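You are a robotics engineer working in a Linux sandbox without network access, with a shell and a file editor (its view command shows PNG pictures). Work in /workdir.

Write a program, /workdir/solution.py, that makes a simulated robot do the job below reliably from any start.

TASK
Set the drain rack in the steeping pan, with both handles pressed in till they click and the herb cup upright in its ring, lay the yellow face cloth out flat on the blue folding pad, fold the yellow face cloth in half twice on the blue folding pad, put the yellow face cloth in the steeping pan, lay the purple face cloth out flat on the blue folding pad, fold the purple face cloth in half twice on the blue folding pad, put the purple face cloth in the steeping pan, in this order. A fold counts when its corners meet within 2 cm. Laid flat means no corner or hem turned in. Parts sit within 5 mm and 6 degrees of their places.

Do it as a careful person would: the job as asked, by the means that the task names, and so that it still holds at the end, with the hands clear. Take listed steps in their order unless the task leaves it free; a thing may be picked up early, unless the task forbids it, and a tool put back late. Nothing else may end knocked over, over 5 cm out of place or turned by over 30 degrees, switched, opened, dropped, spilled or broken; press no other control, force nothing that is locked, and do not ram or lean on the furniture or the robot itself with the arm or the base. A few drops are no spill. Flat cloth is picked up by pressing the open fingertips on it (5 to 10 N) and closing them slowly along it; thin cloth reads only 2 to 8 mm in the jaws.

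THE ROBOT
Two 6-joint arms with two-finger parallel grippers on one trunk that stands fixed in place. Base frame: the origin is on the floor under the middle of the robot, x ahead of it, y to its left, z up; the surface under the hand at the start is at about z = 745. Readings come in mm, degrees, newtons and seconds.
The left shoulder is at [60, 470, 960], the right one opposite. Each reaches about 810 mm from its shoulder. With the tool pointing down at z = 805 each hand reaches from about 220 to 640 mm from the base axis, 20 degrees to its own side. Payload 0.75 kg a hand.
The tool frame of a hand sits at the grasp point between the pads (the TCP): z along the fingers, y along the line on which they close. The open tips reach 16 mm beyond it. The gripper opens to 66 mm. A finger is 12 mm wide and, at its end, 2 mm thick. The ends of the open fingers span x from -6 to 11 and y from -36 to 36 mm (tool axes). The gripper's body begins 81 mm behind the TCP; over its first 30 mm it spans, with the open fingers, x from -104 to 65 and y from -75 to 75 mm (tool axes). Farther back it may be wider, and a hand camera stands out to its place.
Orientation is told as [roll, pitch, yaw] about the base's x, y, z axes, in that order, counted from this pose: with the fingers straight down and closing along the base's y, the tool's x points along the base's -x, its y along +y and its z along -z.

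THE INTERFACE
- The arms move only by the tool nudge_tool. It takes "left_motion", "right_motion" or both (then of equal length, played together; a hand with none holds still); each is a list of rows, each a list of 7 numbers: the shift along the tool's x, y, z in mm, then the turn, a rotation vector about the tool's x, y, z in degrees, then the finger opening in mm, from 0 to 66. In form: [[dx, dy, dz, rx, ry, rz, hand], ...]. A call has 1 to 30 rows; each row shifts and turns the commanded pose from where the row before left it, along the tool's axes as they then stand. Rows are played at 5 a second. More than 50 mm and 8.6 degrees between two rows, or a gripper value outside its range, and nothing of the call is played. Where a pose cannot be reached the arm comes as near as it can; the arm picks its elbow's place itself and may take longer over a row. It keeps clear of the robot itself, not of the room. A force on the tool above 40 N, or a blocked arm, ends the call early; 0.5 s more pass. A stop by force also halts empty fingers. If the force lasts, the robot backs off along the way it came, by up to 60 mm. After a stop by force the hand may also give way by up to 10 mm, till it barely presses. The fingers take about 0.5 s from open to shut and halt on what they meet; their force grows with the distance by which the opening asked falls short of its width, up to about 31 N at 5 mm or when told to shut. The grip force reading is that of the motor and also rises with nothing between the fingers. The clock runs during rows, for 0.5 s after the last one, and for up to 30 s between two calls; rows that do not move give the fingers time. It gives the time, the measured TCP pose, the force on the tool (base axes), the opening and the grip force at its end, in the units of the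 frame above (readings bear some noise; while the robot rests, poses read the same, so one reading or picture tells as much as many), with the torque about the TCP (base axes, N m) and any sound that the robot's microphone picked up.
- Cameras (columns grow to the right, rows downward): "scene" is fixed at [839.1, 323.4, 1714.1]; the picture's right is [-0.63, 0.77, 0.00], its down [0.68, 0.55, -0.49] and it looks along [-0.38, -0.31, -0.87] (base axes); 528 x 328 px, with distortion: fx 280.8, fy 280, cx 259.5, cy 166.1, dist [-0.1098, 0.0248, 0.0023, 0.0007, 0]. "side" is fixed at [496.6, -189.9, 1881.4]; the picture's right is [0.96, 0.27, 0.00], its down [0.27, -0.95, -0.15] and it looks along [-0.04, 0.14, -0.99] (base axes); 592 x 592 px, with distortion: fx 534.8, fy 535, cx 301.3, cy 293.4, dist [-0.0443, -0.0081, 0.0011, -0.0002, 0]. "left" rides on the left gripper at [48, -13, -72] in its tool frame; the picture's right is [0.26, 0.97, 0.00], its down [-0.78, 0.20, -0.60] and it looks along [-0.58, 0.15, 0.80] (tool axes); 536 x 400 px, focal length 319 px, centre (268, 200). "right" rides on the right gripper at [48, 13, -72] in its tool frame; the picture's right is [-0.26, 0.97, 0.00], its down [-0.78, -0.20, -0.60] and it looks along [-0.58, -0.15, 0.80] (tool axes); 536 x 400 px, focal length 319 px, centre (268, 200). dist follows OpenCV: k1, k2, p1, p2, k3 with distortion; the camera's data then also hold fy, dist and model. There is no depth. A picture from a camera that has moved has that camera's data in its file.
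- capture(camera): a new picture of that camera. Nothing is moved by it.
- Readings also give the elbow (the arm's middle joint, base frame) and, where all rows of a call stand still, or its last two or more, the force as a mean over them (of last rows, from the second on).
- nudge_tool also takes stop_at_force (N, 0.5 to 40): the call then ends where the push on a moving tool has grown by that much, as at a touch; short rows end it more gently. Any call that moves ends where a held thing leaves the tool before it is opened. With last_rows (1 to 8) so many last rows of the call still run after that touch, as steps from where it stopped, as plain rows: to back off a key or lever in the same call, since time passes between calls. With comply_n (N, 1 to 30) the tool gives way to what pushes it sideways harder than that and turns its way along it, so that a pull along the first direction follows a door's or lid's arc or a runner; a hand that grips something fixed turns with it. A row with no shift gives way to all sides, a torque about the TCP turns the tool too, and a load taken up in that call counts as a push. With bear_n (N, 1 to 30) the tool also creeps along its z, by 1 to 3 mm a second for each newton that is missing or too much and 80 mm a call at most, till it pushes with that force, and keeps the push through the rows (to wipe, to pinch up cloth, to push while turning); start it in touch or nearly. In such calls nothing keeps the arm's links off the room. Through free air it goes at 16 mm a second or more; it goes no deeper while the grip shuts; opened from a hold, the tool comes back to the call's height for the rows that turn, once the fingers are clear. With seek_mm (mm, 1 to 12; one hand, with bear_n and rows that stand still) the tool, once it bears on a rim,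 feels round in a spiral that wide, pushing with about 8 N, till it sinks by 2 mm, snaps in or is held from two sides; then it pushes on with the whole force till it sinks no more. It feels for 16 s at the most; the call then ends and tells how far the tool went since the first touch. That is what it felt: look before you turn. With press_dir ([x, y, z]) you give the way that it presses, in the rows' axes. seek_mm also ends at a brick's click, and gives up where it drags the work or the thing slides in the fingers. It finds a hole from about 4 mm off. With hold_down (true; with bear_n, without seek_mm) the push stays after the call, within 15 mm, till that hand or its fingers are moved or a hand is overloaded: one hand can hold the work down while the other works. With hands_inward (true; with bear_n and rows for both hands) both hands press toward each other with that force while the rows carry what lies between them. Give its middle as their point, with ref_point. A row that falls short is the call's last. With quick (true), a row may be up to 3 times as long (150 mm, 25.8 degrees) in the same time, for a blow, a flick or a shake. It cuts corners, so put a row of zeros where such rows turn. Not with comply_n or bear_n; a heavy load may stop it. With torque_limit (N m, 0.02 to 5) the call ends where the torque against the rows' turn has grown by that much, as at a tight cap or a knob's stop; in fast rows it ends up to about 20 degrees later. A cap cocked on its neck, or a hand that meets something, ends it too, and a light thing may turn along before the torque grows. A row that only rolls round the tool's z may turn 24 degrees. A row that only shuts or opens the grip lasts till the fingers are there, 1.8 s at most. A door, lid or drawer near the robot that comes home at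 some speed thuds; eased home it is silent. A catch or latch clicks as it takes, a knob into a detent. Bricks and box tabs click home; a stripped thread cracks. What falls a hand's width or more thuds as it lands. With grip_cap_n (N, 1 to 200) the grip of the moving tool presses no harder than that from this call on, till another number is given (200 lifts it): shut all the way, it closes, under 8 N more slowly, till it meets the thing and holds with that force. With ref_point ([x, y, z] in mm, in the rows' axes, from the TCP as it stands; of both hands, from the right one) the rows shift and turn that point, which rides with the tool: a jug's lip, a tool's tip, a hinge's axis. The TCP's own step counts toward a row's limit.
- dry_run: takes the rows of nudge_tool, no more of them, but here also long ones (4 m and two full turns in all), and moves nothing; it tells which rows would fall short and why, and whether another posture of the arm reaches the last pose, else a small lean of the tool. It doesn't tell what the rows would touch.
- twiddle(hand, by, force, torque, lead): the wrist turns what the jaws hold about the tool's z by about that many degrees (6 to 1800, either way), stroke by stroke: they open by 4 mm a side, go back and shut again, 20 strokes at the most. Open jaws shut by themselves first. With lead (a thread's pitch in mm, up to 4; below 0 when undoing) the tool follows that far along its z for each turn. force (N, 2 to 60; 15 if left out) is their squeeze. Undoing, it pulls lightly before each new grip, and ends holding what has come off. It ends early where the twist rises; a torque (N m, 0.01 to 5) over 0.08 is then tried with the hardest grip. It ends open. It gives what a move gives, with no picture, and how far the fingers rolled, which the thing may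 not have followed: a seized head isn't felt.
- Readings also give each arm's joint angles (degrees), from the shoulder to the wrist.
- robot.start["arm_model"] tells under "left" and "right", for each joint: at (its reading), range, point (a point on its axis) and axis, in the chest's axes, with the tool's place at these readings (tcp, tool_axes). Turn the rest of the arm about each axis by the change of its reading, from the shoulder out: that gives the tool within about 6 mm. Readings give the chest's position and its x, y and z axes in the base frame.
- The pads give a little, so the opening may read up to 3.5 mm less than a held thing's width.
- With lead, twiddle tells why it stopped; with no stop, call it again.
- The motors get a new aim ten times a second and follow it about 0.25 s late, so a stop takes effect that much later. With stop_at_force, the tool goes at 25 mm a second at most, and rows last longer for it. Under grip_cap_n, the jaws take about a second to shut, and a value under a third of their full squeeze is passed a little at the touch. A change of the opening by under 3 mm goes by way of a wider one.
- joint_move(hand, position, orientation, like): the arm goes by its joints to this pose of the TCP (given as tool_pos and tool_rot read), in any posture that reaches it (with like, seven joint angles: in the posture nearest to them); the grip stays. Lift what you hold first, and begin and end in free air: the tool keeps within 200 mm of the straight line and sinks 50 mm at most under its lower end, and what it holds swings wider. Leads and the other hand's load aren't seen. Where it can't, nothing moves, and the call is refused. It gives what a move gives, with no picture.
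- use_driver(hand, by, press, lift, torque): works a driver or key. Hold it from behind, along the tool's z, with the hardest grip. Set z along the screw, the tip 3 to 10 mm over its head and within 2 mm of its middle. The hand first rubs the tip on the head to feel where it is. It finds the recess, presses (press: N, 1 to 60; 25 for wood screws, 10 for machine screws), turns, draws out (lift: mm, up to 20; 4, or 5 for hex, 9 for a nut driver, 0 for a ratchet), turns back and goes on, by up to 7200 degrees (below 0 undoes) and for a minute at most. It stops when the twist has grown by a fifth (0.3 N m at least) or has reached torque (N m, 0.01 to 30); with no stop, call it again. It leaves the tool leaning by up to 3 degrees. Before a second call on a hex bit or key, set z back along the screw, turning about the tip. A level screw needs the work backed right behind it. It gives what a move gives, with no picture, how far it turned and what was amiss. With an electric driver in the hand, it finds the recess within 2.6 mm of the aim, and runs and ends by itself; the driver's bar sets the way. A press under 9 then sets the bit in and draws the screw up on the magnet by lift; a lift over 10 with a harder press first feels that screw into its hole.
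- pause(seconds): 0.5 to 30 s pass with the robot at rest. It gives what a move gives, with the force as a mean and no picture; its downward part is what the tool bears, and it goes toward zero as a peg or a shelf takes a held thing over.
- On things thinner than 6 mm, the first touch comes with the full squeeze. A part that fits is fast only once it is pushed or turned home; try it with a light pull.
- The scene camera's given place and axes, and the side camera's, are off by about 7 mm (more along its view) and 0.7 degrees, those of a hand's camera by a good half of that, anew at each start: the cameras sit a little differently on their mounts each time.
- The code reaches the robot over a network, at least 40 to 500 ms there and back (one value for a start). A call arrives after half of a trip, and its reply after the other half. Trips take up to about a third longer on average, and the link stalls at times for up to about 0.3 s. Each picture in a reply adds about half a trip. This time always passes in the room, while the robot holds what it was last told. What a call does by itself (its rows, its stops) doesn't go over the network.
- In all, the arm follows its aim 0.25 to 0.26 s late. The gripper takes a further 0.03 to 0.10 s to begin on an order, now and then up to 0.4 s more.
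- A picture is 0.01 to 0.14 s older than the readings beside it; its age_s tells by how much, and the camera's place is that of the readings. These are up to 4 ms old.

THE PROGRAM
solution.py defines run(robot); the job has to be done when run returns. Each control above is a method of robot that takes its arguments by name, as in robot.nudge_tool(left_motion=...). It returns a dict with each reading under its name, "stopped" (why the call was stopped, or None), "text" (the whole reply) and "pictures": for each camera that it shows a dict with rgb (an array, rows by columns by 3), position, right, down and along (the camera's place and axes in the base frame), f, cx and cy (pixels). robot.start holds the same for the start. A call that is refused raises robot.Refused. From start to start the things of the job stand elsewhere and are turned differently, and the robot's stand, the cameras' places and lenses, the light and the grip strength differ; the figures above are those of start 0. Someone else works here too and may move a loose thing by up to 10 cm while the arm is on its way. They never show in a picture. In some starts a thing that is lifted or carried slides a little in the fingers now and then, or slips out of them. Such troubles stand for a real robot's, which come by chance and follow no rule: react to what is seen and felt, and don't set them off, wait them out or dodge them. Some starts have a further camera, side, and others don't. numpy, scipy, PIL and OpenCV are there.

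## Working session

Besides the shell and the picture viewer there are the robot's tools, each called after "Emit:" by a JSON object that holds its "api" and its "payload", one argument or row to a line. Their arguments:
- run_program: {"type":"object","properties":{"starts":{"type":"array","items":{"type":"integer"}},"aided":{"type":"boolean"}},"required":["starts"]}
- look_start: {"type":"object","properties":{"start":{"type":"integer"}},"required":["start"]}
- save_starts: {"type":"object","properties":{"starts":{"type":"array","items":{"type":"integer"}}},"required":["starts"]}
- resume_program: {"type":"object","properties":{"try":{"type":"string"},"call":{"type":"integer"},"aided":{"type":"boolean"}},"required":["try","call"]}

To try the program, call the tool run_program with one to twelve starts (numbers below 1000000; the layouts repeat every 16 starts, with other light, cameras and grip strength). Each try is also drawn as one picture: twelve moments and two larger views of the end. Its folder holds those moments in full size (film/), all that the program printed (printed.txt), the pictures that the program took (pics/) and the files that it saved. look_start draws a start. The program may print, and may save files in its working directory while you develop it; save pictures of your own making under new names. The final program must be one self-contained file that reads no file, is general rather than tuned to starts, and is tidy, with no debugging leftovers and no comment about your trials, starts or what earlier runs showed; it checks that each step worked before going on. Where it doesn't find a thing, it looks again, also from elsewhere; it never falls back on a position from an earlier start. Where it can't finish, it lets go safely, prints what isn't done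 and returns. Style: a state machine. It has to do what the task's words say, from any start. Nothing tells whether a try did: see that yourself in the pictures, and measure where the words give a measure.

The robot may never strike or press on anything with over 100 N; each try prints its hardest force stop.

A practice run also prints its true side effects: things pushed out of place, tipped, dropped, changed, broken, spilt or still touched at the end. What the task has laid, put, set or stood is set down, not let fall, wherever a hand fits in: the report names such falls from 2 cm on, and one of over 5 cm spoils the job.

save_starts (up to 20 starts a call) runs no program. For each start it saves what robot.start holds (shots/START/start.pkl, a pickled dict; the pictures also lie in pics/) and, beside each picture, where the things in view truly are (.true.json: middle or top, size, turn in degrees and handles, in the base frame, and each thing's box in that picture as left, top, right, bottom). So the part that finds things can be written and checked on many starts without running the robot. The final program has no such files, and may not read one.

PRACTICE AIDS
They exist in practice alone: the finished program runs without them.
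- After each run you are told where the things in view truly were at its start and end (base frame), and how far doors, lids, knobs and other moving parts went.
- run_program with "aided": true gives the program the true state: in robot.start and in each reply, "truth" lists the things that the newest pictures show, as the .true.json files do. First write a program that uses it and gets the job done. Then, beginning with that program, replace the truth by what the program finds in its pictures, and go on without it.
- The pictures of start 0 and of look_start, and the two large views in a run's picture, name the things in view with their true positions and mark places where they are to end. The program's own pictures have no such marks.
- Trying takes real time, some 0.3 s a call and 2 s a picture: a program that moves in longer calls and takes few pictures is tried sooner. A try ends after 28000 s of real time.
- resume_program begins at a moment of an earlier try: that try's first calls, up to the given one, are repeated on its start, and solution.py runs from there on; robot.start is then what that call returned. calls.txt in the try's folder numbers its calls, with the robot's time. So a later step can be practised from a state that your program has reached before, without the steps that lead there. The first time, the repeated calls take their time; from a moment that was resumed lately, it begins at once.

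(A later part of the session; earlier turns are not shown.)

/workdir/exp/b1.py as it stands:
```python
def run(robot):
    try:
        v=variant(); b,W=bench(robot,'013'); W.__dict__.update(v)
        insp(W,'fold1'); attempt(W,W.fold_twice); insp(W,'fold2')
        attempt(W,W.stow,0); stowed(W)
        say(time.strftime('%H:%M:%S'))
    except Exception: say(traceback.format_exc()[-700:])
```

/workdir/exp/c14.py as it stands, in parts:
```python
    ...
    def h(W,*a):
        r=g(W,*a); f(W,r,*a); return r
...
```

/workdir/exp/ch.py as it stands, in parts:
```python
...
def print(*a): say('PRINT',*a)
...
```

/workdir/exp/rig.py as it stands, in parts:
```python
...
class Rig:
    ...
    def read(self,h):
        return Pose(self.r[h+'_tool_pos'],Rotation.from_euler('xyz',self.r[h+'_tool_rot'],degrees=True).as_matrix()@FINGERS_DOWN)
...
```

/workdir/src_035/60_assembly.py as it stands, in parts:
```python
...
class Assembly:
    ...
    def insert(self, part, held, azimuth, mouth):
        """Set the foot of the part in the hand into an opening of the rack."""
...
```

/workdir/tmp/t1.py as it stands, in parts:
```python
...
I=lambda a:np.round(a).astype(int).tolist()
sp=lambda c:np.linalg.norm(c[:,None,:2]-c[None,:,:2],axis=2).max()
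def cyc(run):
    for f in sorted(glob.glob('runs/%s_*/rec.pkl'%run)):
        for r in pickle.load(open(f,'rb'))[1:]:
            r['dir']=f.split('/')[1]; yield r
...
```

```bash
cd /workdir; sed -n 275,425p src/75_cloth.py
```

```text
        held = {hand: level(hand.tips, PAD_Z + 25) for hand in self.body.hands if holds(hand)}
        ways = {hand: [holding(hand, point, bearing(point - hand.shoulder))] for hand, point in held.items() if hand.tips[2] > point[2] + 15}
        if ways:
            self.body.travel(ways, speed=120, free=False)
        low = {hand: STRAIGHT_UP for hand in self.body.hands if hand.tips[2] < PAD_Z + 120 or hand.asked < 20}
        if low:
            self.let_go(low)
        self.place = np.mean(list(held.values()), 0) if ways else self.place

    # ---- laying it out

    def hang(self):
        """Let the cloth hang from one corner and trail it out over the pad, away from the pan."""
        body, options = self.body, []
        for corner in self.patch.corners:
            far = norm(corner.point - self.patch.middle)
            for hand in body.hands:
                plans = self.pinches(hand, corner, lambda azimuth: 0.15 * abs(abs(wrap(azimuth + 90 - bearing(corner.outward), 180)) - 45))
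                if plans:
                    keen = 60 * corner.neatness + 0.3 * far - 0.2 * corner.angle - 0.3 * plans[0].cost + self.dice.uniform(0, 15 * self.misses)
                    if self.layered:
                        keen -= corner.point[0] + corner.point[1]
                    elif self.hung:
                        keen += 0.2 * norm(corner.point - self.dropped)
                    options.append((keen + 100 * hand.sign, len(options), plans[0]))
        if not options:
            raise Setback(f"the {self.colour} cloth is out of reach")
        plan = max(options)[2]
        hand, other = plan.hand, body.other(plan.hand)
        self.pinch(plan)
        azimuth = -hand.sign * (15, 85)[self.hangs % 2]
        top = vec(self.pad.p[0] - 40, hand.sign * 20, PAD_Z + 420)
        self.hangs += 1
        self.carry({hand: [hand.pose.shifted(UP * 80), holding(hand, level(hand.tips, PAD_Z + 330), azimuth, 35), holding(hand, top, azimuth, 45)]},
                   speed=220, spin=38)
        body.go(other, other.viewpoint(top - UP * 250, 480, 38), speed=220, spin=38, opening=OPEN)
        self.hung = float(np.clip(hanging_length(body.look(other), self.colour, hand.tips), 120, 390))
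        start = vec(top[0], self.pad.p[1] - 95, PAD_Z + self.hung + 20)
        end = vec(top[0], start[1] + self.hung + 70 if hand is body.left else 130, PAD_Z + 14)
        body.go(other, parked(other), speed=220, spin=38)
        self.carry({hand: [holding(hand, start, azimuth, 30), holding(hand, end + (0, -30, 12), azimuth, 20), holding(hand, end, azimuth, 20)]},
                   speed=150)
        self.let_go({hand: self.exit_for(plan, azimuth, vec(0, 1, 0))})
        self.place, self.dropped = end - (0, self.hung / 2, 0), end

    @staticmethod
    def exit_for(plan, azimuth, way):
        """A long tab that points backward, when the hand draws the cloth along a way, is stroked out."""
        backward = turn(UP * (azimuth - plan.azimuth)) @ plan.inward @ way > 0.7
        return (28 * way, 1) if backward and not plan.over_hem else STRAIGHT_UP

    def choose_pair(self):
        """The two pinches that are most likely to be at the ends of one hem."""
        patch, options = self.patch, []
        for left, right in itertools.permutations(patch.corners, 2):
            length, slant = norm(left.point - right.point), abs(wrap(bearing(left.point - right.point) - 90))
            if 0.72 * SIDE < length < 1.2 * SIDE and slant < 105:
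                score = left.neatness + right.neatness + math.exp(-((length - SIDE) / 35) ** 2) + math.exp(-(patch.stray(left, right) / 30) ** 2)
                farther = np.cross(left.point - right.point, patch.middle - left.point)[2] > 0
                score += 0.4 * (farther != self.layered) + slant / (120 if self.idle == 2 and patch.area > 0.8 * SIDE ** 2 else -160)
                options.append((score + self.dice.uniform(0, 0.4 * self.misses), len(options), left, right))
        for score, _, left, right in sorted(options, reverse=True)[:5]:
            pair = self.pinch_pair(left, right) if score > 0.7 else None
            if pair:
                return pair
        return None

    def spread(self, pair):
        """Lift the cloth by two corners, and draw it onto the pad from the far side."""
        line = pair[0].corner.point - pair[1].corner.point
        width = (pair[0].anchor - pair[1].anchor) @ unit(line) + np.clip(SIDE - norm(line), 0, 20) + 2
        middle = self.pad.p[1] + np.clip(15 - self.pad.p[1], 0 if self.patch.area > 0.7 * SIDE ** 2 else 20, 25)
        hem = np.clip(300, self.pad.p[0] - PAD_HALF[0] + 16, self.pad.p[0] - PAD_HALF[0] + 30)
        drop = SIDE - np.mean([plan.tab for plan in pair])
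        self.pinch(*pair)
        self.hung = 0.0
        lifts, draws, exits = {}, {}, {}
        for plan in pair:
            hand, azimuth = plan.hand, -plan.hand.sign * 90
            exits[hand] = self.exit_for(plan, azimuth, vec(-1, 0, 0))
            end = vec(hem + np.clip(plan.tab, FLAP, 40), middle + hand.sign * width / 2, PAD_Z + 13)
            lifts[hand] = [hand.pose.shifted(UP * 50), holding(hand, vec(440, end[1], PAD_Z + drop + 70), azimuth, 35),
                           holding(hand, vec(hem + SIDE + 55, end[1], PAD_Z + drop + 25), azimuth, 35)]
            draws[hand] = [holding(hand, end + step, azimuth, 20) for step in ((30, 0, 16), (0, 0, 0))]
        self.carry(lifts, speed=190, spin=36)
        self.carry(draws, speed=130)
        self.let_go(exits)
        self.place = vec(hem + SIDE / 2, middle, PAD_Z)

    def on_pad(self):
        return np.all(np.abs(self.pad.inverse().apply(self.patch.rim)[:, :2]) < PAD_HALF + 3)

    def laid_out(self):
        """True if the cloth lies flat on the pad, and square enough to the robot for folding."""
        if not (self.patch.lies_flat() and self.on_pad()):
            return False
        _, far_right, far_left, _ = self.patch.quad()
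        return abs(wrap(bearing(far_left.point - far_right.point) - 90)) < 12

    def start_over(self):
        """Have the folds undone, by taking up the uppermost layer alone."""
        self.layered, self.best, self.idle = True, 0.0, 0

    def work_open(self):
        """One more move toward a flat cloth: a spread while spreads make headway, else a hang."""
        share = self.patch.area / SIDE ** 2
        if not self.misses:
            self.idle = 0 if share > self.best + (0.04 if share < 0.8 else 0.01) else self.idle + 1
            self.best = max(self.best, share)
        ready = self.hung > 1.08 * SIDE or (share > 0.44 and self.idle < 3 + 2 * (share > 0.8) and (self.hangs or self.layered or share > 0.6))
        pair = self.choose_pair() if ready and self.misses < 4 else None
        if pair:
            self.spread(pair)
        else:
            self.best = 0.0
            self.hang()

    # ---- folding it

    def set_down(self, ways, exits):
        self.carry(ways, speed=90, spin=30, free=False)
        self.body.settle({hand: way[-1] for hand, way in ways.items()}, 1.5, 2)
        self.let_go(exits)

    def hem_pinch(self, hand, corner, along, inward):
        """A pinch over a straight hem beside its corner, as square to the hem as reach allows."""
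        plans = []
        for skew, roll in itertools.product(range(0, 41, 5), (12.0, 5.0)):
            way = math.cos(math.radians(skew)) * inward + math.sin(math.radians(skew)) * along
            gap, span = 6 + 0.1 * skew, 44 + 0.45 * skew
            plan = Pinch(hand, level(corner, PAD_Z) + (16 - 0.2 * skew) * along - gap * way, way, span, roll * 44 / span, 5.5)
            plan.cost += 0.6 * skew - 2 * roll
            plans.append(plan)
        best = min(filter(self.allows, plans), key=lambda plan: plan.cost, default=None)
        if best is None:
            raise Setback("the far corners are out of reach")
        return best

    def from_above(self, corners):
        """Pictures taken steeply down on near corners, each given with the ways inward from it."""
        R = tilted(0, -13)
        self.body.travel({hand: [Pose(corner + vec(-35, 18) @ axes + UP * 200 - R @ hand.mount.p, R)]
                          for hand, (corner, axes) in corners.items()}, speed=220, spin=38, opening=OPEN)
        return {hand: self.body.look(hand) for hand in corners}

    def ends(self):
        """For each end of the first fold: the hand there, its upper and its lower corner, and the ways inward."""
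        return (self.body.left, 2, 3, self.axes * [[1], [-1]]), (self.body.right, 1, 0, self.axes)

    def learn_corners(self):
        """Note where the corners of the flat cloth lie, and the pattern beside them."""
```

```bash
cd /workdir; for s in 134 137 138; do echo "=== $s"; grep -n -m1 "stayed on" runs/036_start$s/dev.log; n=$(grep -n -m1 "stayed on" runs/036_start$s/dev.log | cut -d: -f1); sed -n "$((n-16)),$((n))p" runs/036_start$s/dev.log | cut -c1-230; done
```

```text
=== 134
91:PRINT CHECK_FOLD: the yellow cloth stayed on a fingertip
   # 379 nudge_tool 625.3 stopped in row 12 (left hand): the held thing left the tool; the commanded pose is now the measured one []
  P l scoop skew 0 roll 0 spot [411.3, 121.3] az -4 span 66 lean 3 shut [0.0, -0.6, -6.4] jaw 4.0
  N mid err [[-1, 0], [1, 3], [-19, 22], [-12, 19]] true [[6, 7], [46, 254], [37, 269]] wide 271 289
> stroke [386] t=633.8 real=966
  N mid err [[-1, 0], [1, 2], [-18, 26], [-10, 24]] true [[4, 3], [46, 255], [36, 269]] wide 271 294
> stroke [395] t=645.2 real=1007
  N mid err [[-1, -1], [2, 0], [-18, 27], [-10, 24]] true [[3, 3], [46, 254], [36, 269]] wide 271 294
  N held err [[-1, -1], [2, -1], [0, 235], [5, 230]] true [[3, 3], [28, 46], [21, 63]] wide 66 294
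  G [-1.3, 4.4, 2.0] 0.5
  N held err [[-1, -1], [2, -1], [0, 242], [5, 238]] true [[3, 3], [28, 39], [21, 55]] wide 58 294
  G [-5.1, -1.8, 2.0] 0.6
  E l [400.5, -59.9, 791.6] err [3.0, -3.0, 10.6] F [8.0, -9.0, -0.0] way 1 tilt 26 4.0
  C fold_twice_held [[345, -41, 801], [353, -57, 813], [328, -92, 761], [325, -95, 756]] sides [21, 67, 6, 73] open 0.25 top 814.0
STATE CHECK_FOLD 410
> pull_free [418] t=676.8 real=1108
   # 424 nudge_tool 701.7 stopped in row 10 (left hand): the force on the tool passed its limit at 40 N (the readings are from after the stop); the commanded pose is now the measured one []
PRINT CHECK_FOLD: the yellow cloth stayed on a fingertip
=== 137
38:PRINT LAY_OUT: the yellow cloth stayed on a fingertip
I [149] LAY_OUT area 48 flat False unseen 0 [[328, 80], [551, -3], [473, 303], [356, 246]] [9, 0, 8, 0]
  C  [[539, -3, 762], [323, 77, 753], [441, 237, 771], [478, 107, 769]] sides [230, 199, 135, 125] open 0.5 top 783.0
> spread [149] t=259.4 real=312
   # 153 nudge_tool 268.0 stopped in row 3 (left hand): the held thing left the tool; the commanded pose is now the measured one []
  P l corner [473, 303] 86 neat 8 hem 1 rel -64 tab 26 spot [459.0, 276.1] az -106 span 44 lean 12 shut [0.7, -0.1, -0.6] jaw 5.1
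  P r corner [328, 80] 93 neat 9 hem 1 rel -66 tab 26 spot [345.5, 101.1] az 58 span 44 lean 28 shut [2.4, -1.5, 1.2] jaw 3.9
  E l [360.0, 132.2, 767.6] err [5.7, -2.5, 5.5] F [-2.0, 2.0, 2.0] way 0 tilt 20 4.6
  E r [354.8, -79.7, 767.9] err [0.6, 6.7, 5.8] F [-3.0, -3.0, 0.0] way 0 tilt 21 3.8
> pull_free [167] t=295.7 real=423
   # 169 nudge_tool 303.7 None ["left hand out of reach, approached as far as the arm can: row 20 (row 20: the arm can't take that pose from this posture; short by 15.0 mm and 1.0 degrees)"]
   # 170 nudge_tool 304.6 None ["left hand out of reach, approached as far as the arm can: row 1 (row 1: the arm can't take that pose from this posture; short by 33.0 mm and 2.0 degrees)"]
   # 171 nudge_tool 305.6 None ["left hand out of reach, approached as far as the arm can: row 1 (row 1: the arm can't take that pose from this posture; short by 49.0 mm and 2.0 degrees)"]
   # 172 nudge_tool 306.4 None ["left hand out of reach, approached as far as the arm can: row 1 (row 1: the arm can't take that pose from this posture; short by 47.0 mm and 3.0 degrees)"]
   # 173 nudge_tool 307.4 None ["left hand out of reach, approached as far as the arm can: row 1 (row 1: the arm can't take that pose from this posture; short by 46.0 mm and 3.0 degrees)"]
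   # 174 nudge_tool 312.4 stopped in row 22 (right hand): the force on the tool passed its limit at 40 N (the readings are from after the stop) (hand on the other arm); the commanded pose is now the measured one []
   # 177 nudge_tool 321.6 stopped in row 10 (left hand): the force on the tool passed its limit at 40 N (the readings are from after the stop); the commanded pose is now the measured one []
PRINT LAY_OUT: the yellow cloth stayed on a fingertip
=== 138
323:PRINT LAY_OUT: the purple cloth stayed on a fingertip
  P r corner [419, -65] 91 neat 8 hem 1 rel 44 tab 26 spot [406.7, -48.0] az 83 span 44 lean 12 shut [-8.6, 2.5, 1.4] jaw 5.0
  E l [312.7, 197.3, 765.7] err [-0.3, -2.4, 3.6] F [-8.0, 7.0, 1.0] way 0 tilt 20 6.1
  E r [316.1, -42.5, 761.6] err [3.1, -0.2, -0.4] F [1.0, -1.0, 2.0] way 0 tilt 20 5.0
I [744] LAY_OUT area 50 flat False unseen 2 [[298, -58], [435, -53], [428, 221], [290, 210]] [8, 5, 9, 9]
  C  [[428, 218, 758], [421, 214, 752], [420, -65, 752], [434, -58, 763]] sides [10, 279, 19, 276] open 0.51 top 770.0
> spread [744] t=1292.0 real=2744
  P l corner [428, 221] 89 neat 9 hem 1 rel -49 tab 26 spot [414.3, 202.0] az -88 span 44 lean 12 shut [-9.2, -0.8, 0.2] jaw 8.2
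  P r corner [435, -53] 105 neat 5 hem 1 rel 44 tab 26 spot [422.0, -42.1] az 92 span 44 lean 16 shut [-9.8, 1.4, 1.7] jaw 3.9
  E l [313.4, 200.5, 766.6] err [0.3, -2.1, 4.6] F [-2.0, -0.0, 4.0] way 0 tilt 20 4.0
  E r [312.3, -47.1, 764.0] err [-0.6, -2.0, 2.0] F [-8.0, -11.0, 2.0] way 0 tilt 19 3.3
I [759] LAY_OUT area 16 flat False unseen 0 [[333, 594], [440, 600], [390, 719], [288, 672]] [0, 0, 0, 2]
  C  [[341, 665, 1056], [343, 600, 792], [414, 570, 748], [322, 635, 809]] sides [271, 88, 128, 249] open 0.15 top 1056.0
> hang [759] t=1327.1 real=2820
  P l corner [410, 573] 87 neat 8 hem 1 rel 44 tab 26 spot [415.1, 598.5] az 41 span 44 lean 12 shut [-4.8, 3.0, -5.5] jaw 2.6
> pull_free [776] t=1362.2 real=2892
   # 782 nudge_tool 1384.2 stopped in row 9 (left hand): the force on the tool passed its limit at 40 N (the readings are from after the stop); the commanded pose is now the measured one []
PRINT LAY_OUT: the purple cloth stayed on a fingertip
```

```bash
cd /workdir; cat tmp/b1.py; cat tmp/t1.py; timeout 100 ./py tmp/b1.py 036 | cut -c1-200
```

```text
import sys; sys.path.insert(0,'tmp')
from t1 import *
np.set_printoptions(precision=1,suppress=True,linewidth=200)
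for run in sys.argv[1:]:
  for r in cyc(run):
    E=r.get('ev',[]); S=[e for e in E if e['kind']=='stack' and e['true'] is not None]; M=[e for e in E if e['kind']=='mid' and e['true'] is not None]
    if not S or not M: continue
    HH=[e for e in E if e['kind']=='hem']; H=HH[-1]; S=S[0]; A=H['axes']; h,s,se=H['true']@A.T,S['true']@A.T,S['est']@A.T
    m=' '.join(f"{I(A@(e['true'][1]-e['true'][0]))}e{I(A@(e['est'][1]-e['est'][0]))}" for e in M); G=[e for e in E if e['kind']=='held']
    P=[e for e in E if e['kind']=='pan0' and e['true'] is not None]
    print(f"{r['start']}{r['colour'][0]} {r['v']['END_GAP'][1]:.0f}/{r['v']['SLACK']} h{len(HH)} j{r['fold_twice_Pl']['jaw']:.1f} R{I(h[1]-h[0])} L{I(h[2]-h[3])} m{m} g{len(G)}{'' if G[-1]['found'] is not None else 'N'} a{I(s[1]-s[0])} b{I(s[2]-s[3])} c{I(s[3]-s[0])} w{sp(s):.0f}e{S['r']:.0f}{'>%.0f'%sp(P[0]['true']) if P else ''}".replace(', ',','))
import pickle,glob,numpy as np,sys
I=lambda a:np.round(a).astype(int).tolist()
sp=lambda c:np.linalg.norm(c[:,None,:2]-c[None,:,:2],axis=2).max()
def cyc(run):
    for f in sorted(glob.glob('runs/%s_*/rec.pkl'%run)):
        for r in pickle.load(open(f,'rb'))[1:]:
            r['dir']=f.split('/')[1]; yield r
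if __name__=='__main__':
  for r in cyc(sys.argv[1]):
    E=r.get('ev',[])
    for i,e in enumerate(E):
        if e['kind']!='scoop' or e['true'] is None: continue
        b=[x for x in E[:i] if x['kind']=='stack'][-1]['true']; a=[x for x in E[i:] if x['kind'] in('stack','pan0')]
        s=f"{r['start']}{r['colour'][0]} c{r['v']['cap']} {e['v']} adv{e['adv']:.0f} got{(e['shut']-e['spot'])@e['inward']:.0f} jaw{e['jaw']:.1f} y{I((b-e['shut'])[:,1])} lift y{I((e['true']-e['tips'])[:,1])} z{I((e['true']-e['tips'])[:,2])} w{sp(b):.0f}"
        if a and a[0]['true'] is not None:
            s+=f">{sp(a[0]['true']):.0f} {'PAN lay%d'%r['v']['st_lay'] if a[0]['kind']=='pan0' else ''}"
        print(s.replace(', ',','))
132y -12/10 h3 j4.3 R[9,-13] L[4,-13] m[8,1]e[5,0] [10,-8]e[4,-10] g2N a[5,-10] b[11,-18] c[-2,4] w21e19
132y -12/10 h3 j6.8 R[10,-14] L[5,-14] m[8,-7]e[8,-5] [6,-11]e[6,-7] [5,-14]e[5,-10] g2 a[5,-14] b[8,-17] c[1,-2] w21e18
132y -8/10 h3 j5.4 R[6,-13] L[5,-14] m[6,-6]e[7,-5] [4,-11]e[5,-8] g2 a[4,-10] b[5,-17] c[9,-16] w36e33
133y -12/10 h2 j4.5 R[8,-14] L[12,-11] m[-4,5]e[2,-4] [-3,-4]e[2,-10] g3 a[-3,-3] b[14,-23] c[-7,4] w27e26
133y -12/18 h3 j6.4 R[7,-6] L[14,-13] m[7,-3]e[9,-2] [7,-13]e[6,-11] g3 a[7,-12] b[12,-16] c[5,-1] w24e19
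133y -12/18 h3 j4.1 R[11,-4] L[4,-11] m[12,3]e[5,-4] [12,-7]e[5,-13] g3 a[8,-13] b[-3,-16] c[3,-7] w23e24
135y -8/10 h2 j6.9 R[2,-11] L[6,-13] m[2,-6]e[8,-4] [2,-9]e[6,-8] g2N a[3,-9] b[-62,-85] c[72,87] w119einf
135y -12/18 h2 j6.4 R[10,-8] L[3,-14] m[11,-2]e[5,-5] [12,-10]e[6,-13] g3 a[7,-13] b[-7,-5] c[10,-3] w15e16>11
135p -12/18 h6 j4.6 R[1,-24] L[6,-16] m[-2,-5]e[2,6] [2,-22]e[4,-1] [4,-22]e[5,-2] g3 a[4,-21] b[5,-13] c[8,-17] w33e14>34
136y -8/10 h2 j5.3 R[2,-7] L[5,-10] m[4,-1]e[8,-2] [2,-9]e[6,-7] g3 a[1,-9] b[9,-19] c[2,1] w21e18
136y -8/18 h2 j3.9 R[5,-8] L[-1,-9] m[5,1]e[4,-1] [5,-6]e[5,-7] g4 a[2,-7] b[0,-17] c[11,-2] w22e22
136y -12/18 h2 j5.9 R[8,-10] L[2,-11] m[10,-3]e[10,-3] [6,-11]e[5,-11] g3 a[4,-11] b[4,-14] c[3,3] w15e13>21
136p -12/18 h3 j5.0 R[6,-12] L[-4,-13] m[7,-5]e[3,-3] [7,-10]e[3,-7] [8,-13]e[5,-12] g5 a[8,-14] b[-5,-14] c[14,-3] w19e17
136p -8/18 h2 j4.3 R[3,-6] L[-1,-12] m[-2,9]e[1,1] [-1,0]e[2,-6] g3 a[-1,1] b[1,-18] c[7,13] w18e20
138y -12/10 h2 j6.6 R[6,-6] L[4,-9] m[8,1]e[5,-2] [10,-7]e[8,-10] g2 a[8,-10] b[5,-10] c[2,-3] w15e16>16
138p -12/18 h3 j6.4 R[3,-9] L[-4,-16] m[3,-6]e[2,-3] [6,-16]e[6,-16] [6,-15]e[6,-14] g5 a[6,-16] b[-3,-9] c[4,-12] w21e25
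138p -12/18 h2 j4.4 R[8,-10] L[3,-15] m[8,3]e[3,-2] [12,-10]e[4,-13] g2 a[11,-11] b[3,-19] c[5,-1] w21e20
138p -8/18 h2 j4.0 R[3,-11] L[-13,-14] m[3,-7]e[2,-1] [5,-15]e[4,-14] [5,-11]e[2,-9] g2 a[5,-12] b[-14,-13] c[20,2] w21e23
139y -12/18 h1 j5.4 R[2,-8] L[-4,-14] m[3,-3]e[4,-5] [5,-11]e[4,-13] g2 a[3,-11] b[-4,-13] c[11,1] w14e15>16
139p -12/18 h2 j4.6 R[9,-12] L[2,-14] m[9,-6]e[6,-3] [9,-14]e[6,-14] g3 a[10,-14] b[3,-14] c[10,-9] w26e23
139p -12/10 h4 j4.5 R[7,-14] L[2,-10] m[11,-13]e[10,-11] [7,-15]e[7,-12] g4 a[7,-15] b[5,-28] c[5,-5] w34e32
139p -12/18 h6 j4.9 R[5,-12] L[-2,-10] m[4,1]e[3,2] [4,-1]e[4,-1] [3,-1]e[4,-1] g2 a[2,-2] b[5,-16] c[5,0] w19einf
139p -8/18 h2 j4.6 R[5,-13] L[2,-16] m[7,-9]e[9,-8] [5,-9]e[6,-8] g2 a[5,-9] b[6,-16] c[4,1] w17e16
140y -12/18 h3 j6.8 R[0,-5] L[-2,-10] m[3,0]e[2,-1] [5,-14]e[4,-12] g2N a[4,-13] b[4,-12] c[3,3] w16e15>19
140p -8/18 h2 j4.0 R[7,-10] L[2,-12] m[9,-3]e[6,-5] [8,-5]e[6,-6] g2 a[7,-6] b[1,-18] c[3,5] w18e15>20
141y -12/18 h2 j4.1 R[2,-10] L[-2,-11] m[3,-3]e[2,0] [5,-16]e[6,-12] g2 a[5,-16] b[0,-17] c[10,-2] w21e17
141y -8/18 h3 j6.8 R[4,-9] L[0,-12] m[5,-6]e[4,-4] [5,-10]e[5,-8] g3 a[5,-10] b[4,-12] c[3,-3] w17e15>21
141p -8/10 h4 j6.8 R[11,-10] L[-3,-14] m[11,-6]e[9,-5] [7,-9]e[4,-8] g2 a[6,-13] b[3,-6] c[4,0] w14e12>19
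142y -8/10 h2 j3.8 R[4,-16] L[-2,-16] m[0,-2]e[2,1] [0,-10]e[2,-6] g2 a[-1,-9] b[1,-21] c[-4,3] w21e20
142y -8/18 h2 j4.3 R[1,-13] L[-9,-17] m[-5,6]e[2,-5] [-2,1]e[2,-7] g2 a[-3,1] b[-15,-17] c[15,19] w25e20
142y -8/10 h2 j4.2 R[9,-3] L[8,-12] m[10,5]e[4,-1] [12,-1]e[5,-10] g3 a[7,-6] b[-1,-16] c[8,0] w17e22
142y -8/10 h2 j4.0 R[13,-5] L[9,-13] m[14,3]e[8,-5] [11,-1]e[3,-7] g3 a[9,-4] b[3,-16] c[7,1] w18e19
143y -12/10 h2 j4.8 R[5,-8] L[4,-11] m[6,0]e[8,-2] [3,-10]e[5,-10] g3 a[3,-11] b[6,-12] c[6,-5] w21e21
143y -12/18 h2 j4.2 R[7,-15] L[-3,-16] m[6,-7]e[4,-5] [6,-15]e[2,-11] g1 a[5,-15] b[-2,-14] c[15,-4] w22e18
143y -12/10 h2 j6.0 R[1,-6] L[6,-9] m[3,-1]e[2,-2] [6,-10]e[3,-11] g5 a[4,-12] b[4,-10] c[2,1] w13e15>15
143p -12/10 h3 j4.2 R[14,-17] L[5,-14] m[11,-12]e[8,-9] [10,-13]e[7,-9] g2 a[10,-13] b[3,-15] c[6,-5] w22e20
```

```bash
cd /workdir; for f in runs/0{2,3}*/dev.log; do if grep -q "stayed on\|pull_free\|shake" $f; then echo $f $(grep -c "^  P " $f) $(grep -m1 -o "'cap': [0-9]*" $f); fi; done
```

```text
runs/025_start63/dev.log 45
runs/025_start64/dev.log 38
runs/025_start65/dev.log 69
runs/025_start68/dev.log 72
runs/029_start105/dev.log 3
runs/029_start96/dev.log 51 'cap': 200
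runs/036_start134/dev.log 11 'cap': 200
runs/036_start137/dev.log 3
runs/036_start138/dev.log 45 'cap': 200
```

```bash
cd /workdir; for r in 027 028 029 030 031 032 033 034 035 036; do echo $r starts $(ls -d runs/${r}_* | wc -l) pinches $(cat runs/${r}_*/dev.log | grep -c "^  P ") left $(cat runs/${r}_*/dev.log | grep -c "left the tool") ; done; ls tmp/*.py | tr '\n' ' '
```

```text
027 starts 12 pinches 277 left 65
028 starts 12 pinches 342 left 57
029 starts 12 pinches 565 left 105
030 starts 0 pinches 0 left 0
031 starts 1 pinches 0 left 0
032 starts 1 pinches 0 left 0
033 starts 1 pinches 0 left 0
034 starts 12 pinches 468 left 83
035 starts 12 pinches 584 left 135
036 starts 12 pinches 419 left 75
tmp/75_cloth_021.py tmp/75_old.py tmp/a1.py tmp/a2.py tmp/a3.py tmp/a4.py tmp/a5.py tmp/a6.py tmp/a7.py tmp/a8.py tmp/b1.py tmp/c.py tmp/c1.py tmp/c2.py tmp/cv.py tmp/d1.py tmp/ed.py tmp/ed1.py tmp/ed2.py tmp/f1.py tmp/f2.py tmp/fs.py tmp/g1.py tmp/g2.py tmp/g3.py tmp/g4.py tmp/k1.py tmp/k2.py tmp/l.py tmp/l1.py tmp/p1.py tmp/q.py tmp/q1.py tmp/q2.py tmp/q3.py tmp/q4.py tmp/r1.py tmp/r2.py tmp/r3.py tmp/r4.py tmp/r5.py tmp/rk.py tmp/s1.py tmp/s10.py tmp/s2.py tmp/s3.py tmp/s4.py tmp/s5.py tmp/s6.py tmp/s7.py tmp/s8.py tmp/s9.py tmp/t.py tmp/t1.py tmp/t10.py tmp/t11.py tmp/t12.py tmp/t13.py tmp/t14.py tmp/t15.py tmp/t16.py tmp/t17.py tmp/t18.py tmp/t19.py tmp/t2.py tmp/t20.py tmp/t21.py tmp/t22.py tmp/t23.py tmp/t24.py tmp/t25.py tmp/t3.py tmp/t4.py tmp/t5.py tmp/t6.py tmp/t7.py tmp/t8.py tmp/t9.py tmp/tx.py tmp/tx2.py tmp/tx3.py tmp/tx4.py tmp/u1.py tmp/u2.py tmp/u3.py tmp/u4.py tmp/u5.py tmp/v.py tmp/v2.py tmp/v3.py tmp/w1.py tmp/w2.py tmp/w3.py tmp/w4.py tmp/w5.py tmp/w6.py tmp/w7.py tmp/w8.py tmp/x1.py tmp/x10.py tmp/x11.py tmp/x12.py tmp/x2.py tmp/x3.py tmp/x4.py tmp/x5.py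 tmp/x6.py tmp/x7.py tmp/x8.py tmp/x9.py tmp/y1.py tmp/y2.py tmp/z1.py tmp/z2.py tmp/z3.py tmp/z4.py tmp/z5.py tmp/z6.py tmp/z7.py tmp/z8.py tmp/z9.py ls: cannot access 'runs/030_*': No such file or directory
cat: 'runs/030_*/dev.log': No such file or directory
cat: 'runs/030_*/dev.log': No such file or directory
```

```bash
cd /workdir; grep -n "CAP" exp/c10.py exp/c11.py exp/c12.py exp/c13.py src_029/75_cloth.py src_034/75_cloth.py src_035/75_cloth.py | cut -c1-220
cat > tmp/c3.py <<'E'
import glob,re,collections
T=collections.defaultdict(collections.Counter)
for f in sorted(glob.glob('runs/0[23]*/dev.log')):
    run=f[5:8]
    if run not in('028','029','034','035','036'): continue
    calls=open(f.replace('dev.log','calls.txt')).read()
    caps=set(re.findall(r'grip_cap_n\W+([\d.]+)',calls))
    s=open(f).read(); cap=re.findall(r"'cap': (\d+)",s)
    k=(run,cap[0] if cap else '?%d'%(int(f.split('start')[1].split('/')[0])%2))
    T[k]['starts']+=1; T[k]['pinch']+=s.count('\n  P '); T[k]['miss']+=s.count('caught no cloth'); T[k]['slip']+=s.count('slipped out'); T[k]['left']+=s.count('left the tool'); T[k]['stuck']+='stayed on' in s; T[k]['two']+=s.count('just the two')
for k in sorted(T): print(k,dict(T[k]))
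E
./py tmp/c3.py; head -c 600 runs/036_start137/calls.txt
```

```text
('028', '12') {'starts': 6, 'pinch': 155, 'miss': 4, 'slip': 4, 'left': 23, 'stuck': 0, 'two': 0}
('028', '200') {'starts': 6, 'pinch': 187, 'miss': 2, 'slip': 0, 'left': 34, 'stuck': 0, 'two': 0}
('029', '12') {'starts': 5, 'pinch': 266, 'miss': 56, 'slip': 6, 'left': 49, 'stuck': 0, 'two': 2}
('029', '200') {'starts': 6, 'pinch': 296, 'miss': 78, 'slip': 0, 'left': 55, 'stuck': 1, 'two': 8}
('029', '?1') {'starts': 1, 'pinch': 3, 'miss': 0, 'slip': 0, 'left': 1, 'stuck': 1, 'two': 0}
('034', '12') {'starts': 5, 'pinch': 215, 'miss': 4, 'slip': 8, 'left': 26, 'stuck': 0, 'two': 66}
('034', '200') {'starts': 6, 'pinch': 253, 'miss': 4, 'slip': 0, 'left': 57, 'stuck': 0, 'two': 64}
('034', '?1') {'starts': 1, 'pinch': 0, 'miss': 0, 'slip': 0, 'left': 0, 'stuck': 0, 'two': 0}
('035', '12') {'starts': 6, 'pinch': 298, 'miss': 10, 'slip': 8, 'left': 63, 'stuck': 0, 'two': 0}
('035', '200') {'starts': 6, 'pinch': 286, 'miss': 4, 'slip': 0, 'left': 72, 'stuck': 0, 'two': 2}
('036', '200') {'starts': 11, 'pinch': 416, 'miss': 6, 'slip': 2, 'left': 74, 'stuck': 2, 'two': 10}
('036', '?1') {'starts': 1, 'pinch': 3, 'miss': 0, 'slip': 0, 'left': 1, 'stuck': 1, 'two': 0}
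1 1.6 s joint_move
2 3.4 s joint_move
3 3.6 s capture
4 6.1 s nudge_tool
5 6.3 s capture
6 9.6 s nudge_tool
7 9.8 s capture
8 13.1 s nudge_tool
9 13.3 s capture
10 16.6 s nudge_tool
11 16.7 s capture
12 19.4 s nudge_tool
13 19.6 s capture
14 22.0 s nudge_tool
15 22.2 s capture
16 25.5 s nudge_tool
17 28.0 s nudge_tool
18 28.2 s capture
19 31.5 s nudge_tool
20 31.7 s capture
21 35.0 s nudge_tool
22 35.2 s capture
23 38.5 s nudge_tool
24 38.7 s capture
25 41.4 s nudge_tool
26 41.5 s capture
27 43.8 s nudge_tool
28 44.0 s capture
29 47.1 s nudge_tool
30 50.5 s nudge_tool
31 50.7 s capture
32 52.9
```

```bash
cd /workdir; cat > tmp/b2.py <<'E'
import sys; sys.path.insert(0,'tmp')
from t1 import *
np.set_printoptions(precision=1,suppress=True,linewidth=200)
rows=[]
for run in sys.argv[1:]:
  for r in cyc(run):
    E=r.get('ev',[]); S=[e for e in E if e['kind']=='stack' and e['true'] is not None]; HH=[e for e in E if e['kind']=='hem' and e['true'] is not None]
    if not S or not HH or 'fold_twice_Pl' not in r: continue
    HH=[e for e in HH if e['n']<S[0]['n']]
    H=HH[-1]; S=S[0]; A=H['axes']; h,s=H['true']@A.T,S['true']@A.T; P=r['fold_twice_Pl']
    if sp(s)>60: continue
    rows.append((run,r['start'],r['colour'][0],r['v'].get('cap'),P['jaw'],len(HH),h[1]-h[0],h[2]-h[3],s[1]-s[0],s[2]-s[3],s[3]-s[0],sp(s),{k:v for k,v in r['v'].items() if k.lower().startswith(('f_','roll','lean','span'))},A@(P['shut']-h[3]@A),r.get('fold_twice_El',{}).get('tilt')))
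pickle.dump(rows,open('tmp/b2.pkl','wb'))
for x in sorted(rows,key=lambda x:(x[3] or 0,x[4])):
    if x[0]!='036': print(x[0],x[1],x[2],'cap',x[3],'j%.1f'%x[4],'R',I(x[6]),'L',I(x[7]),'a',I(x[8]),'b',I(x[9]),'c',I(x[10]),'w%.0f'%x[11],'sum%.0f'%(x[8][1]+x[9][1]),'sh',I(x[13]),'tilt',x[14])
E
timeout 100 ./py tmp/b2.py 034 035 036 | sed 's/, /,/g'
```

```text
035 129 y cap 12 j4.4 R [5,-14] L [6,-12] a [4,-2] b [3,-22] c [4,10] w22 sum-24 sh [69,-21] tilt 33
034 115 p cap 12 j4.7 R [11,-12] L [9,-11] a [13,-4] b [5,-17] c [3,3] w18 sum-21 sh [64,-18] tilt 33
034 119 y cap 12 j4.7 R [6,-11] L [8,-16] a [4,0] b [9,-12] c [3,-11] w26 sum-12 sh [72,-13] tilt 33
035 129 p cap 12 j4.7 R [11,-12] L [12,-14] a [9,-2] b [11,-20] c [0,9] w23 sum-22 sh [69,-22] tilt 33
034 115 y cap 12 j4.8 R [7,-6] L [5,-9] a [8,1] b [7,-19] c [0,4] w20 sum-18 sh [66,-25] tilt 34
035 129 p cap 12 j4.8 R [9,-9] L [13,-16] a [6,-10] b [12,-20] c [-5,13] w25 sum-30 sh [67,-20] tilt 26
034 115 p cap 12 j4.9 R [9,-16] L [3,-15] a [9,-9] b [6,-16] c [5,-1] w20 sum-25 sh [64,-11] tilt 25
034 117 y cap 12 j4.9 R [9,-8] L [7,-12] a [9,-18] b [9,-6] c [1,-18] w25 sum-23 sh [71,-19] tilt 26
034 117 y cap 12 j4.9 R [7,-11] L [2,-13] a [8,-4] b [2,-15] c [4,-8] w24 sum-19 sh [66,-19] tilt 25
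034 119 y cap 12 j5.0 R [7,-13] L [8,-14] a [3,7] b [7,-21] c [-1,6] w22 sum-14 sh [71,-21] tilt 25
034 109 p cap 12 j5.1 R [9,-11] L [4,-12] a [9,-2] b [4,-12] c [4,-20] w33 sum-14 sh [67,-22] tilt 33
034 109 y cap 12 j5.2 R [6,-6] L [4,-8] a [5,-6] b [5,-10] c [-1,-7] w17 sum-16 sh [62,1] tilt 25
035 121 y cap 12 j5.2 R [9,-15] L [9,-13] a [9,-14] b [5,-5] c [5,-12] w20 sum-19 sh [63,-19] tilt 26
035 123 y cap 12 j5.2 R [8,-13] L [9,-14] a [0,8] b [13,-28] c [-10,18] w30 sum-20 sh [62,-25] tilt 26
034 111 y cap 12 j5.3 R [7,-15] L [6,-13] a [9,-8] b [-3,-5] c [8,-9] w15 sum-13 sh [62,-21] tilt 25
035 121 p cap 12 j5.5 R [14,-12] L [12,-13] a [11,-12] b [8,-3] c [-2,-4] w16 sum-15 sh [61,-23] tilt 33
035 121 p cap 12 j6.2 R [8,-11] L [5,-15] a [11,-6] b [7,-13] c [1,-6] w21 sum-19 sh [60,-25] tilt 23
035 125 y cap 12 j6.2 R [10,-11] L [5,-15] a [9,-9] b [6,-8] c [3,-2] w13 sum-16 sh [64,-25] tilt 26
035 131 p cap 12 j6.3 R [15,-15] L [14,-18] a [17,-12] b [15,-12] c [4,8] w24 sum-24 sh [64,-23] tilt 33
035 125 p cap 12 j6.4 R [10,-10] L [15,-18] a [11,-7] b [13,-14] c [-2,3] w19 sum-21 sh [60,-27] tilt 23
035 127 y cap 12 j6.4 R [13,-12] L [10,-14] a [12,-7] b [11,-11] c [-1,15] w26 sum-19 sh [66,-24] tilt 26
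035 131 y cap 12 j7.0 R [11,-14] L [9,-12] a [7,-11] b [9,-10] c [-4,2] w17 sum-20 sh [69,-16] tilt 26
035 120 y cap 200 j3.8 R [4,-8] L [10,-11] a [3,-2] b [10,-24] c [-8,5] w26 sum-26 sh [64,-18] tilt 23
035 122 y cap 200 j3.9 R [15,-5] L [5,-11] a [12,-5] b [9,-19] c [2,3] w21 sum-24 sh [59,-19] tilt 26
035 122 y cap 200 j3.9 R [9,-12] L [8,-18] a [8,-4] b [4,-20] c [2,6] w20 sum-24 sh [63,-22] tilt 32
035 130 y cap 200 j3.9 R [5,-7] L [9,-13] a [2,1] b [7,-20] c [1,7] w21 sum-19 sh [66,-22] tilt 32
035 126 p cap 200 j4.0 R [6,1] L [10,-16] a [5,0] b [7,-17] c [3,11] w18 sum-17 sh [65,-20] tilt 24
034 110 y cap 200 j4.1 R [17,-21] L [13,-14] a [15,-11] b [15,-16] c [-1,-14] w33 sum-27 sh [64,-26] tilt 33
035 122 y cap 200 j4.1 R [13,-12] L [5,-12] a [12,-4] b [8,-16] c [5,6] w18 sum-20 sh [63,-26] tilt 23
034 112 p cap 200 j4.2 R [17,-6] L [4,-13] a [11,-1] b [9,-21] c [3,-2] w26 sum-21 sh [64,-21] tilt 34
035 120 y cap 200 j4.2 R [9,-15] L [10,-13] a [13,-6] b [10,-17] c [-1,1] w20 sum-24 sh [66,-24] tilt 23
034 112 y cap 200 j4.3 R [13,-6] L [4,-11] a [14,0] b [6,-15] c [0,1] w17 sum-15 sh [69,-22] tilt 26
034 114 y cap 200 j4.3 R [8,-9] L [9,-12] a [9,-2] b [5,-18] c [6,5] w19 sum-20 sh [66,-22] tilt 33
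035 124 p cap 200 j4.3 R [7,-12] L [6,-18] a [7,-5] b [7,-17] c [2,7] w18 sum-22 sh [61,-28] tilt 31
035 128 y cap 200 j4.3 R [12,-18] L [9,-20] a [4,-4] b [3,-14] c [5,7] w14 sum-18 sh [65,-23] tilt 26
034 112 p cap 200 j4.4 R [10,-10] L [8,-12] a [9,-6] b [5,-8] c [15,-20] w34 sum-14 sh [75,-20] tilt 33
034 112 y cap 200 j4.5 R [15,-7] L [6,-8] a [16,-4] b [6,-14] c [2,-10] w26 sum-18 sh [67,-9] tilt 33
034 114 y cap 200 j4.5 R [11,-7] L [5,-12] a [5,3] b [8,-22] c [-30,17] w38 sum-19 sh [65,-26] tilt 25
034 118 y cap 200 j4.5 R [10,-12] L [6,-6] a [2,6] b [5,-26] c [-1,9] w26 sum-20 sh [61,-14] tilt 25
034 116 y cap 200 j4.6 R [14,-6] L [2,-14] a [9,-4] b [3,-19] c [12,-1] w25 sum-24 sh [59,-20] tilt 33
034 114 y cap 200 j4.9 R [13,-12] L [9,-11] a [12,-6] b [9,-21] c [-4,1] w23 sum-27 sh [62,-26] tilt 25
034 110 y cap 200 j5.3 R [7,-17] L [3,-16] a [9,-6] b [4,-12] c [5,-25] w38 sum-18 sh [65,-29] tilt 25
034 108 y cap 200 j5.4 R [15,-12] L [2,-12] a [11,-9] b [5,-9] c [10,-24] w37 sum-18 sh [64,-25] tilt 34
034 112 p cap 200 j5.4 R [10,-11] L [13,-15] a [10,-6] b [10,-12] c [14,-13] w34 sum-19 sh [70,-20] tilt 25
035 122 y cap 200 j5.7 R [12,-11] L [-2,-23] a [13,-10] b [0,-3] c [12,-2] w16 sum-13 sh [60,-21] tilt 24
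035 120 y cap 200 j6.3 R [10,-12] L [6,-13] a [11,-4] b [11,-18] c [2,6] w21 sum-22 sh [65,-19] tilt 32
035 126 y cap 200 j6.3 R [9,-16] L [6,-17] a [8,-6] b [10,-10] c [-1,14] w22 sum-17 sh [65,-32] tilt 26
035 124 y cap 200 j6.5 R [10,-7] L [9,-11] a [5,-6] b [8,-14] c [-3,-1] w16 sum-20 sh [65,-27] tilt 32
```

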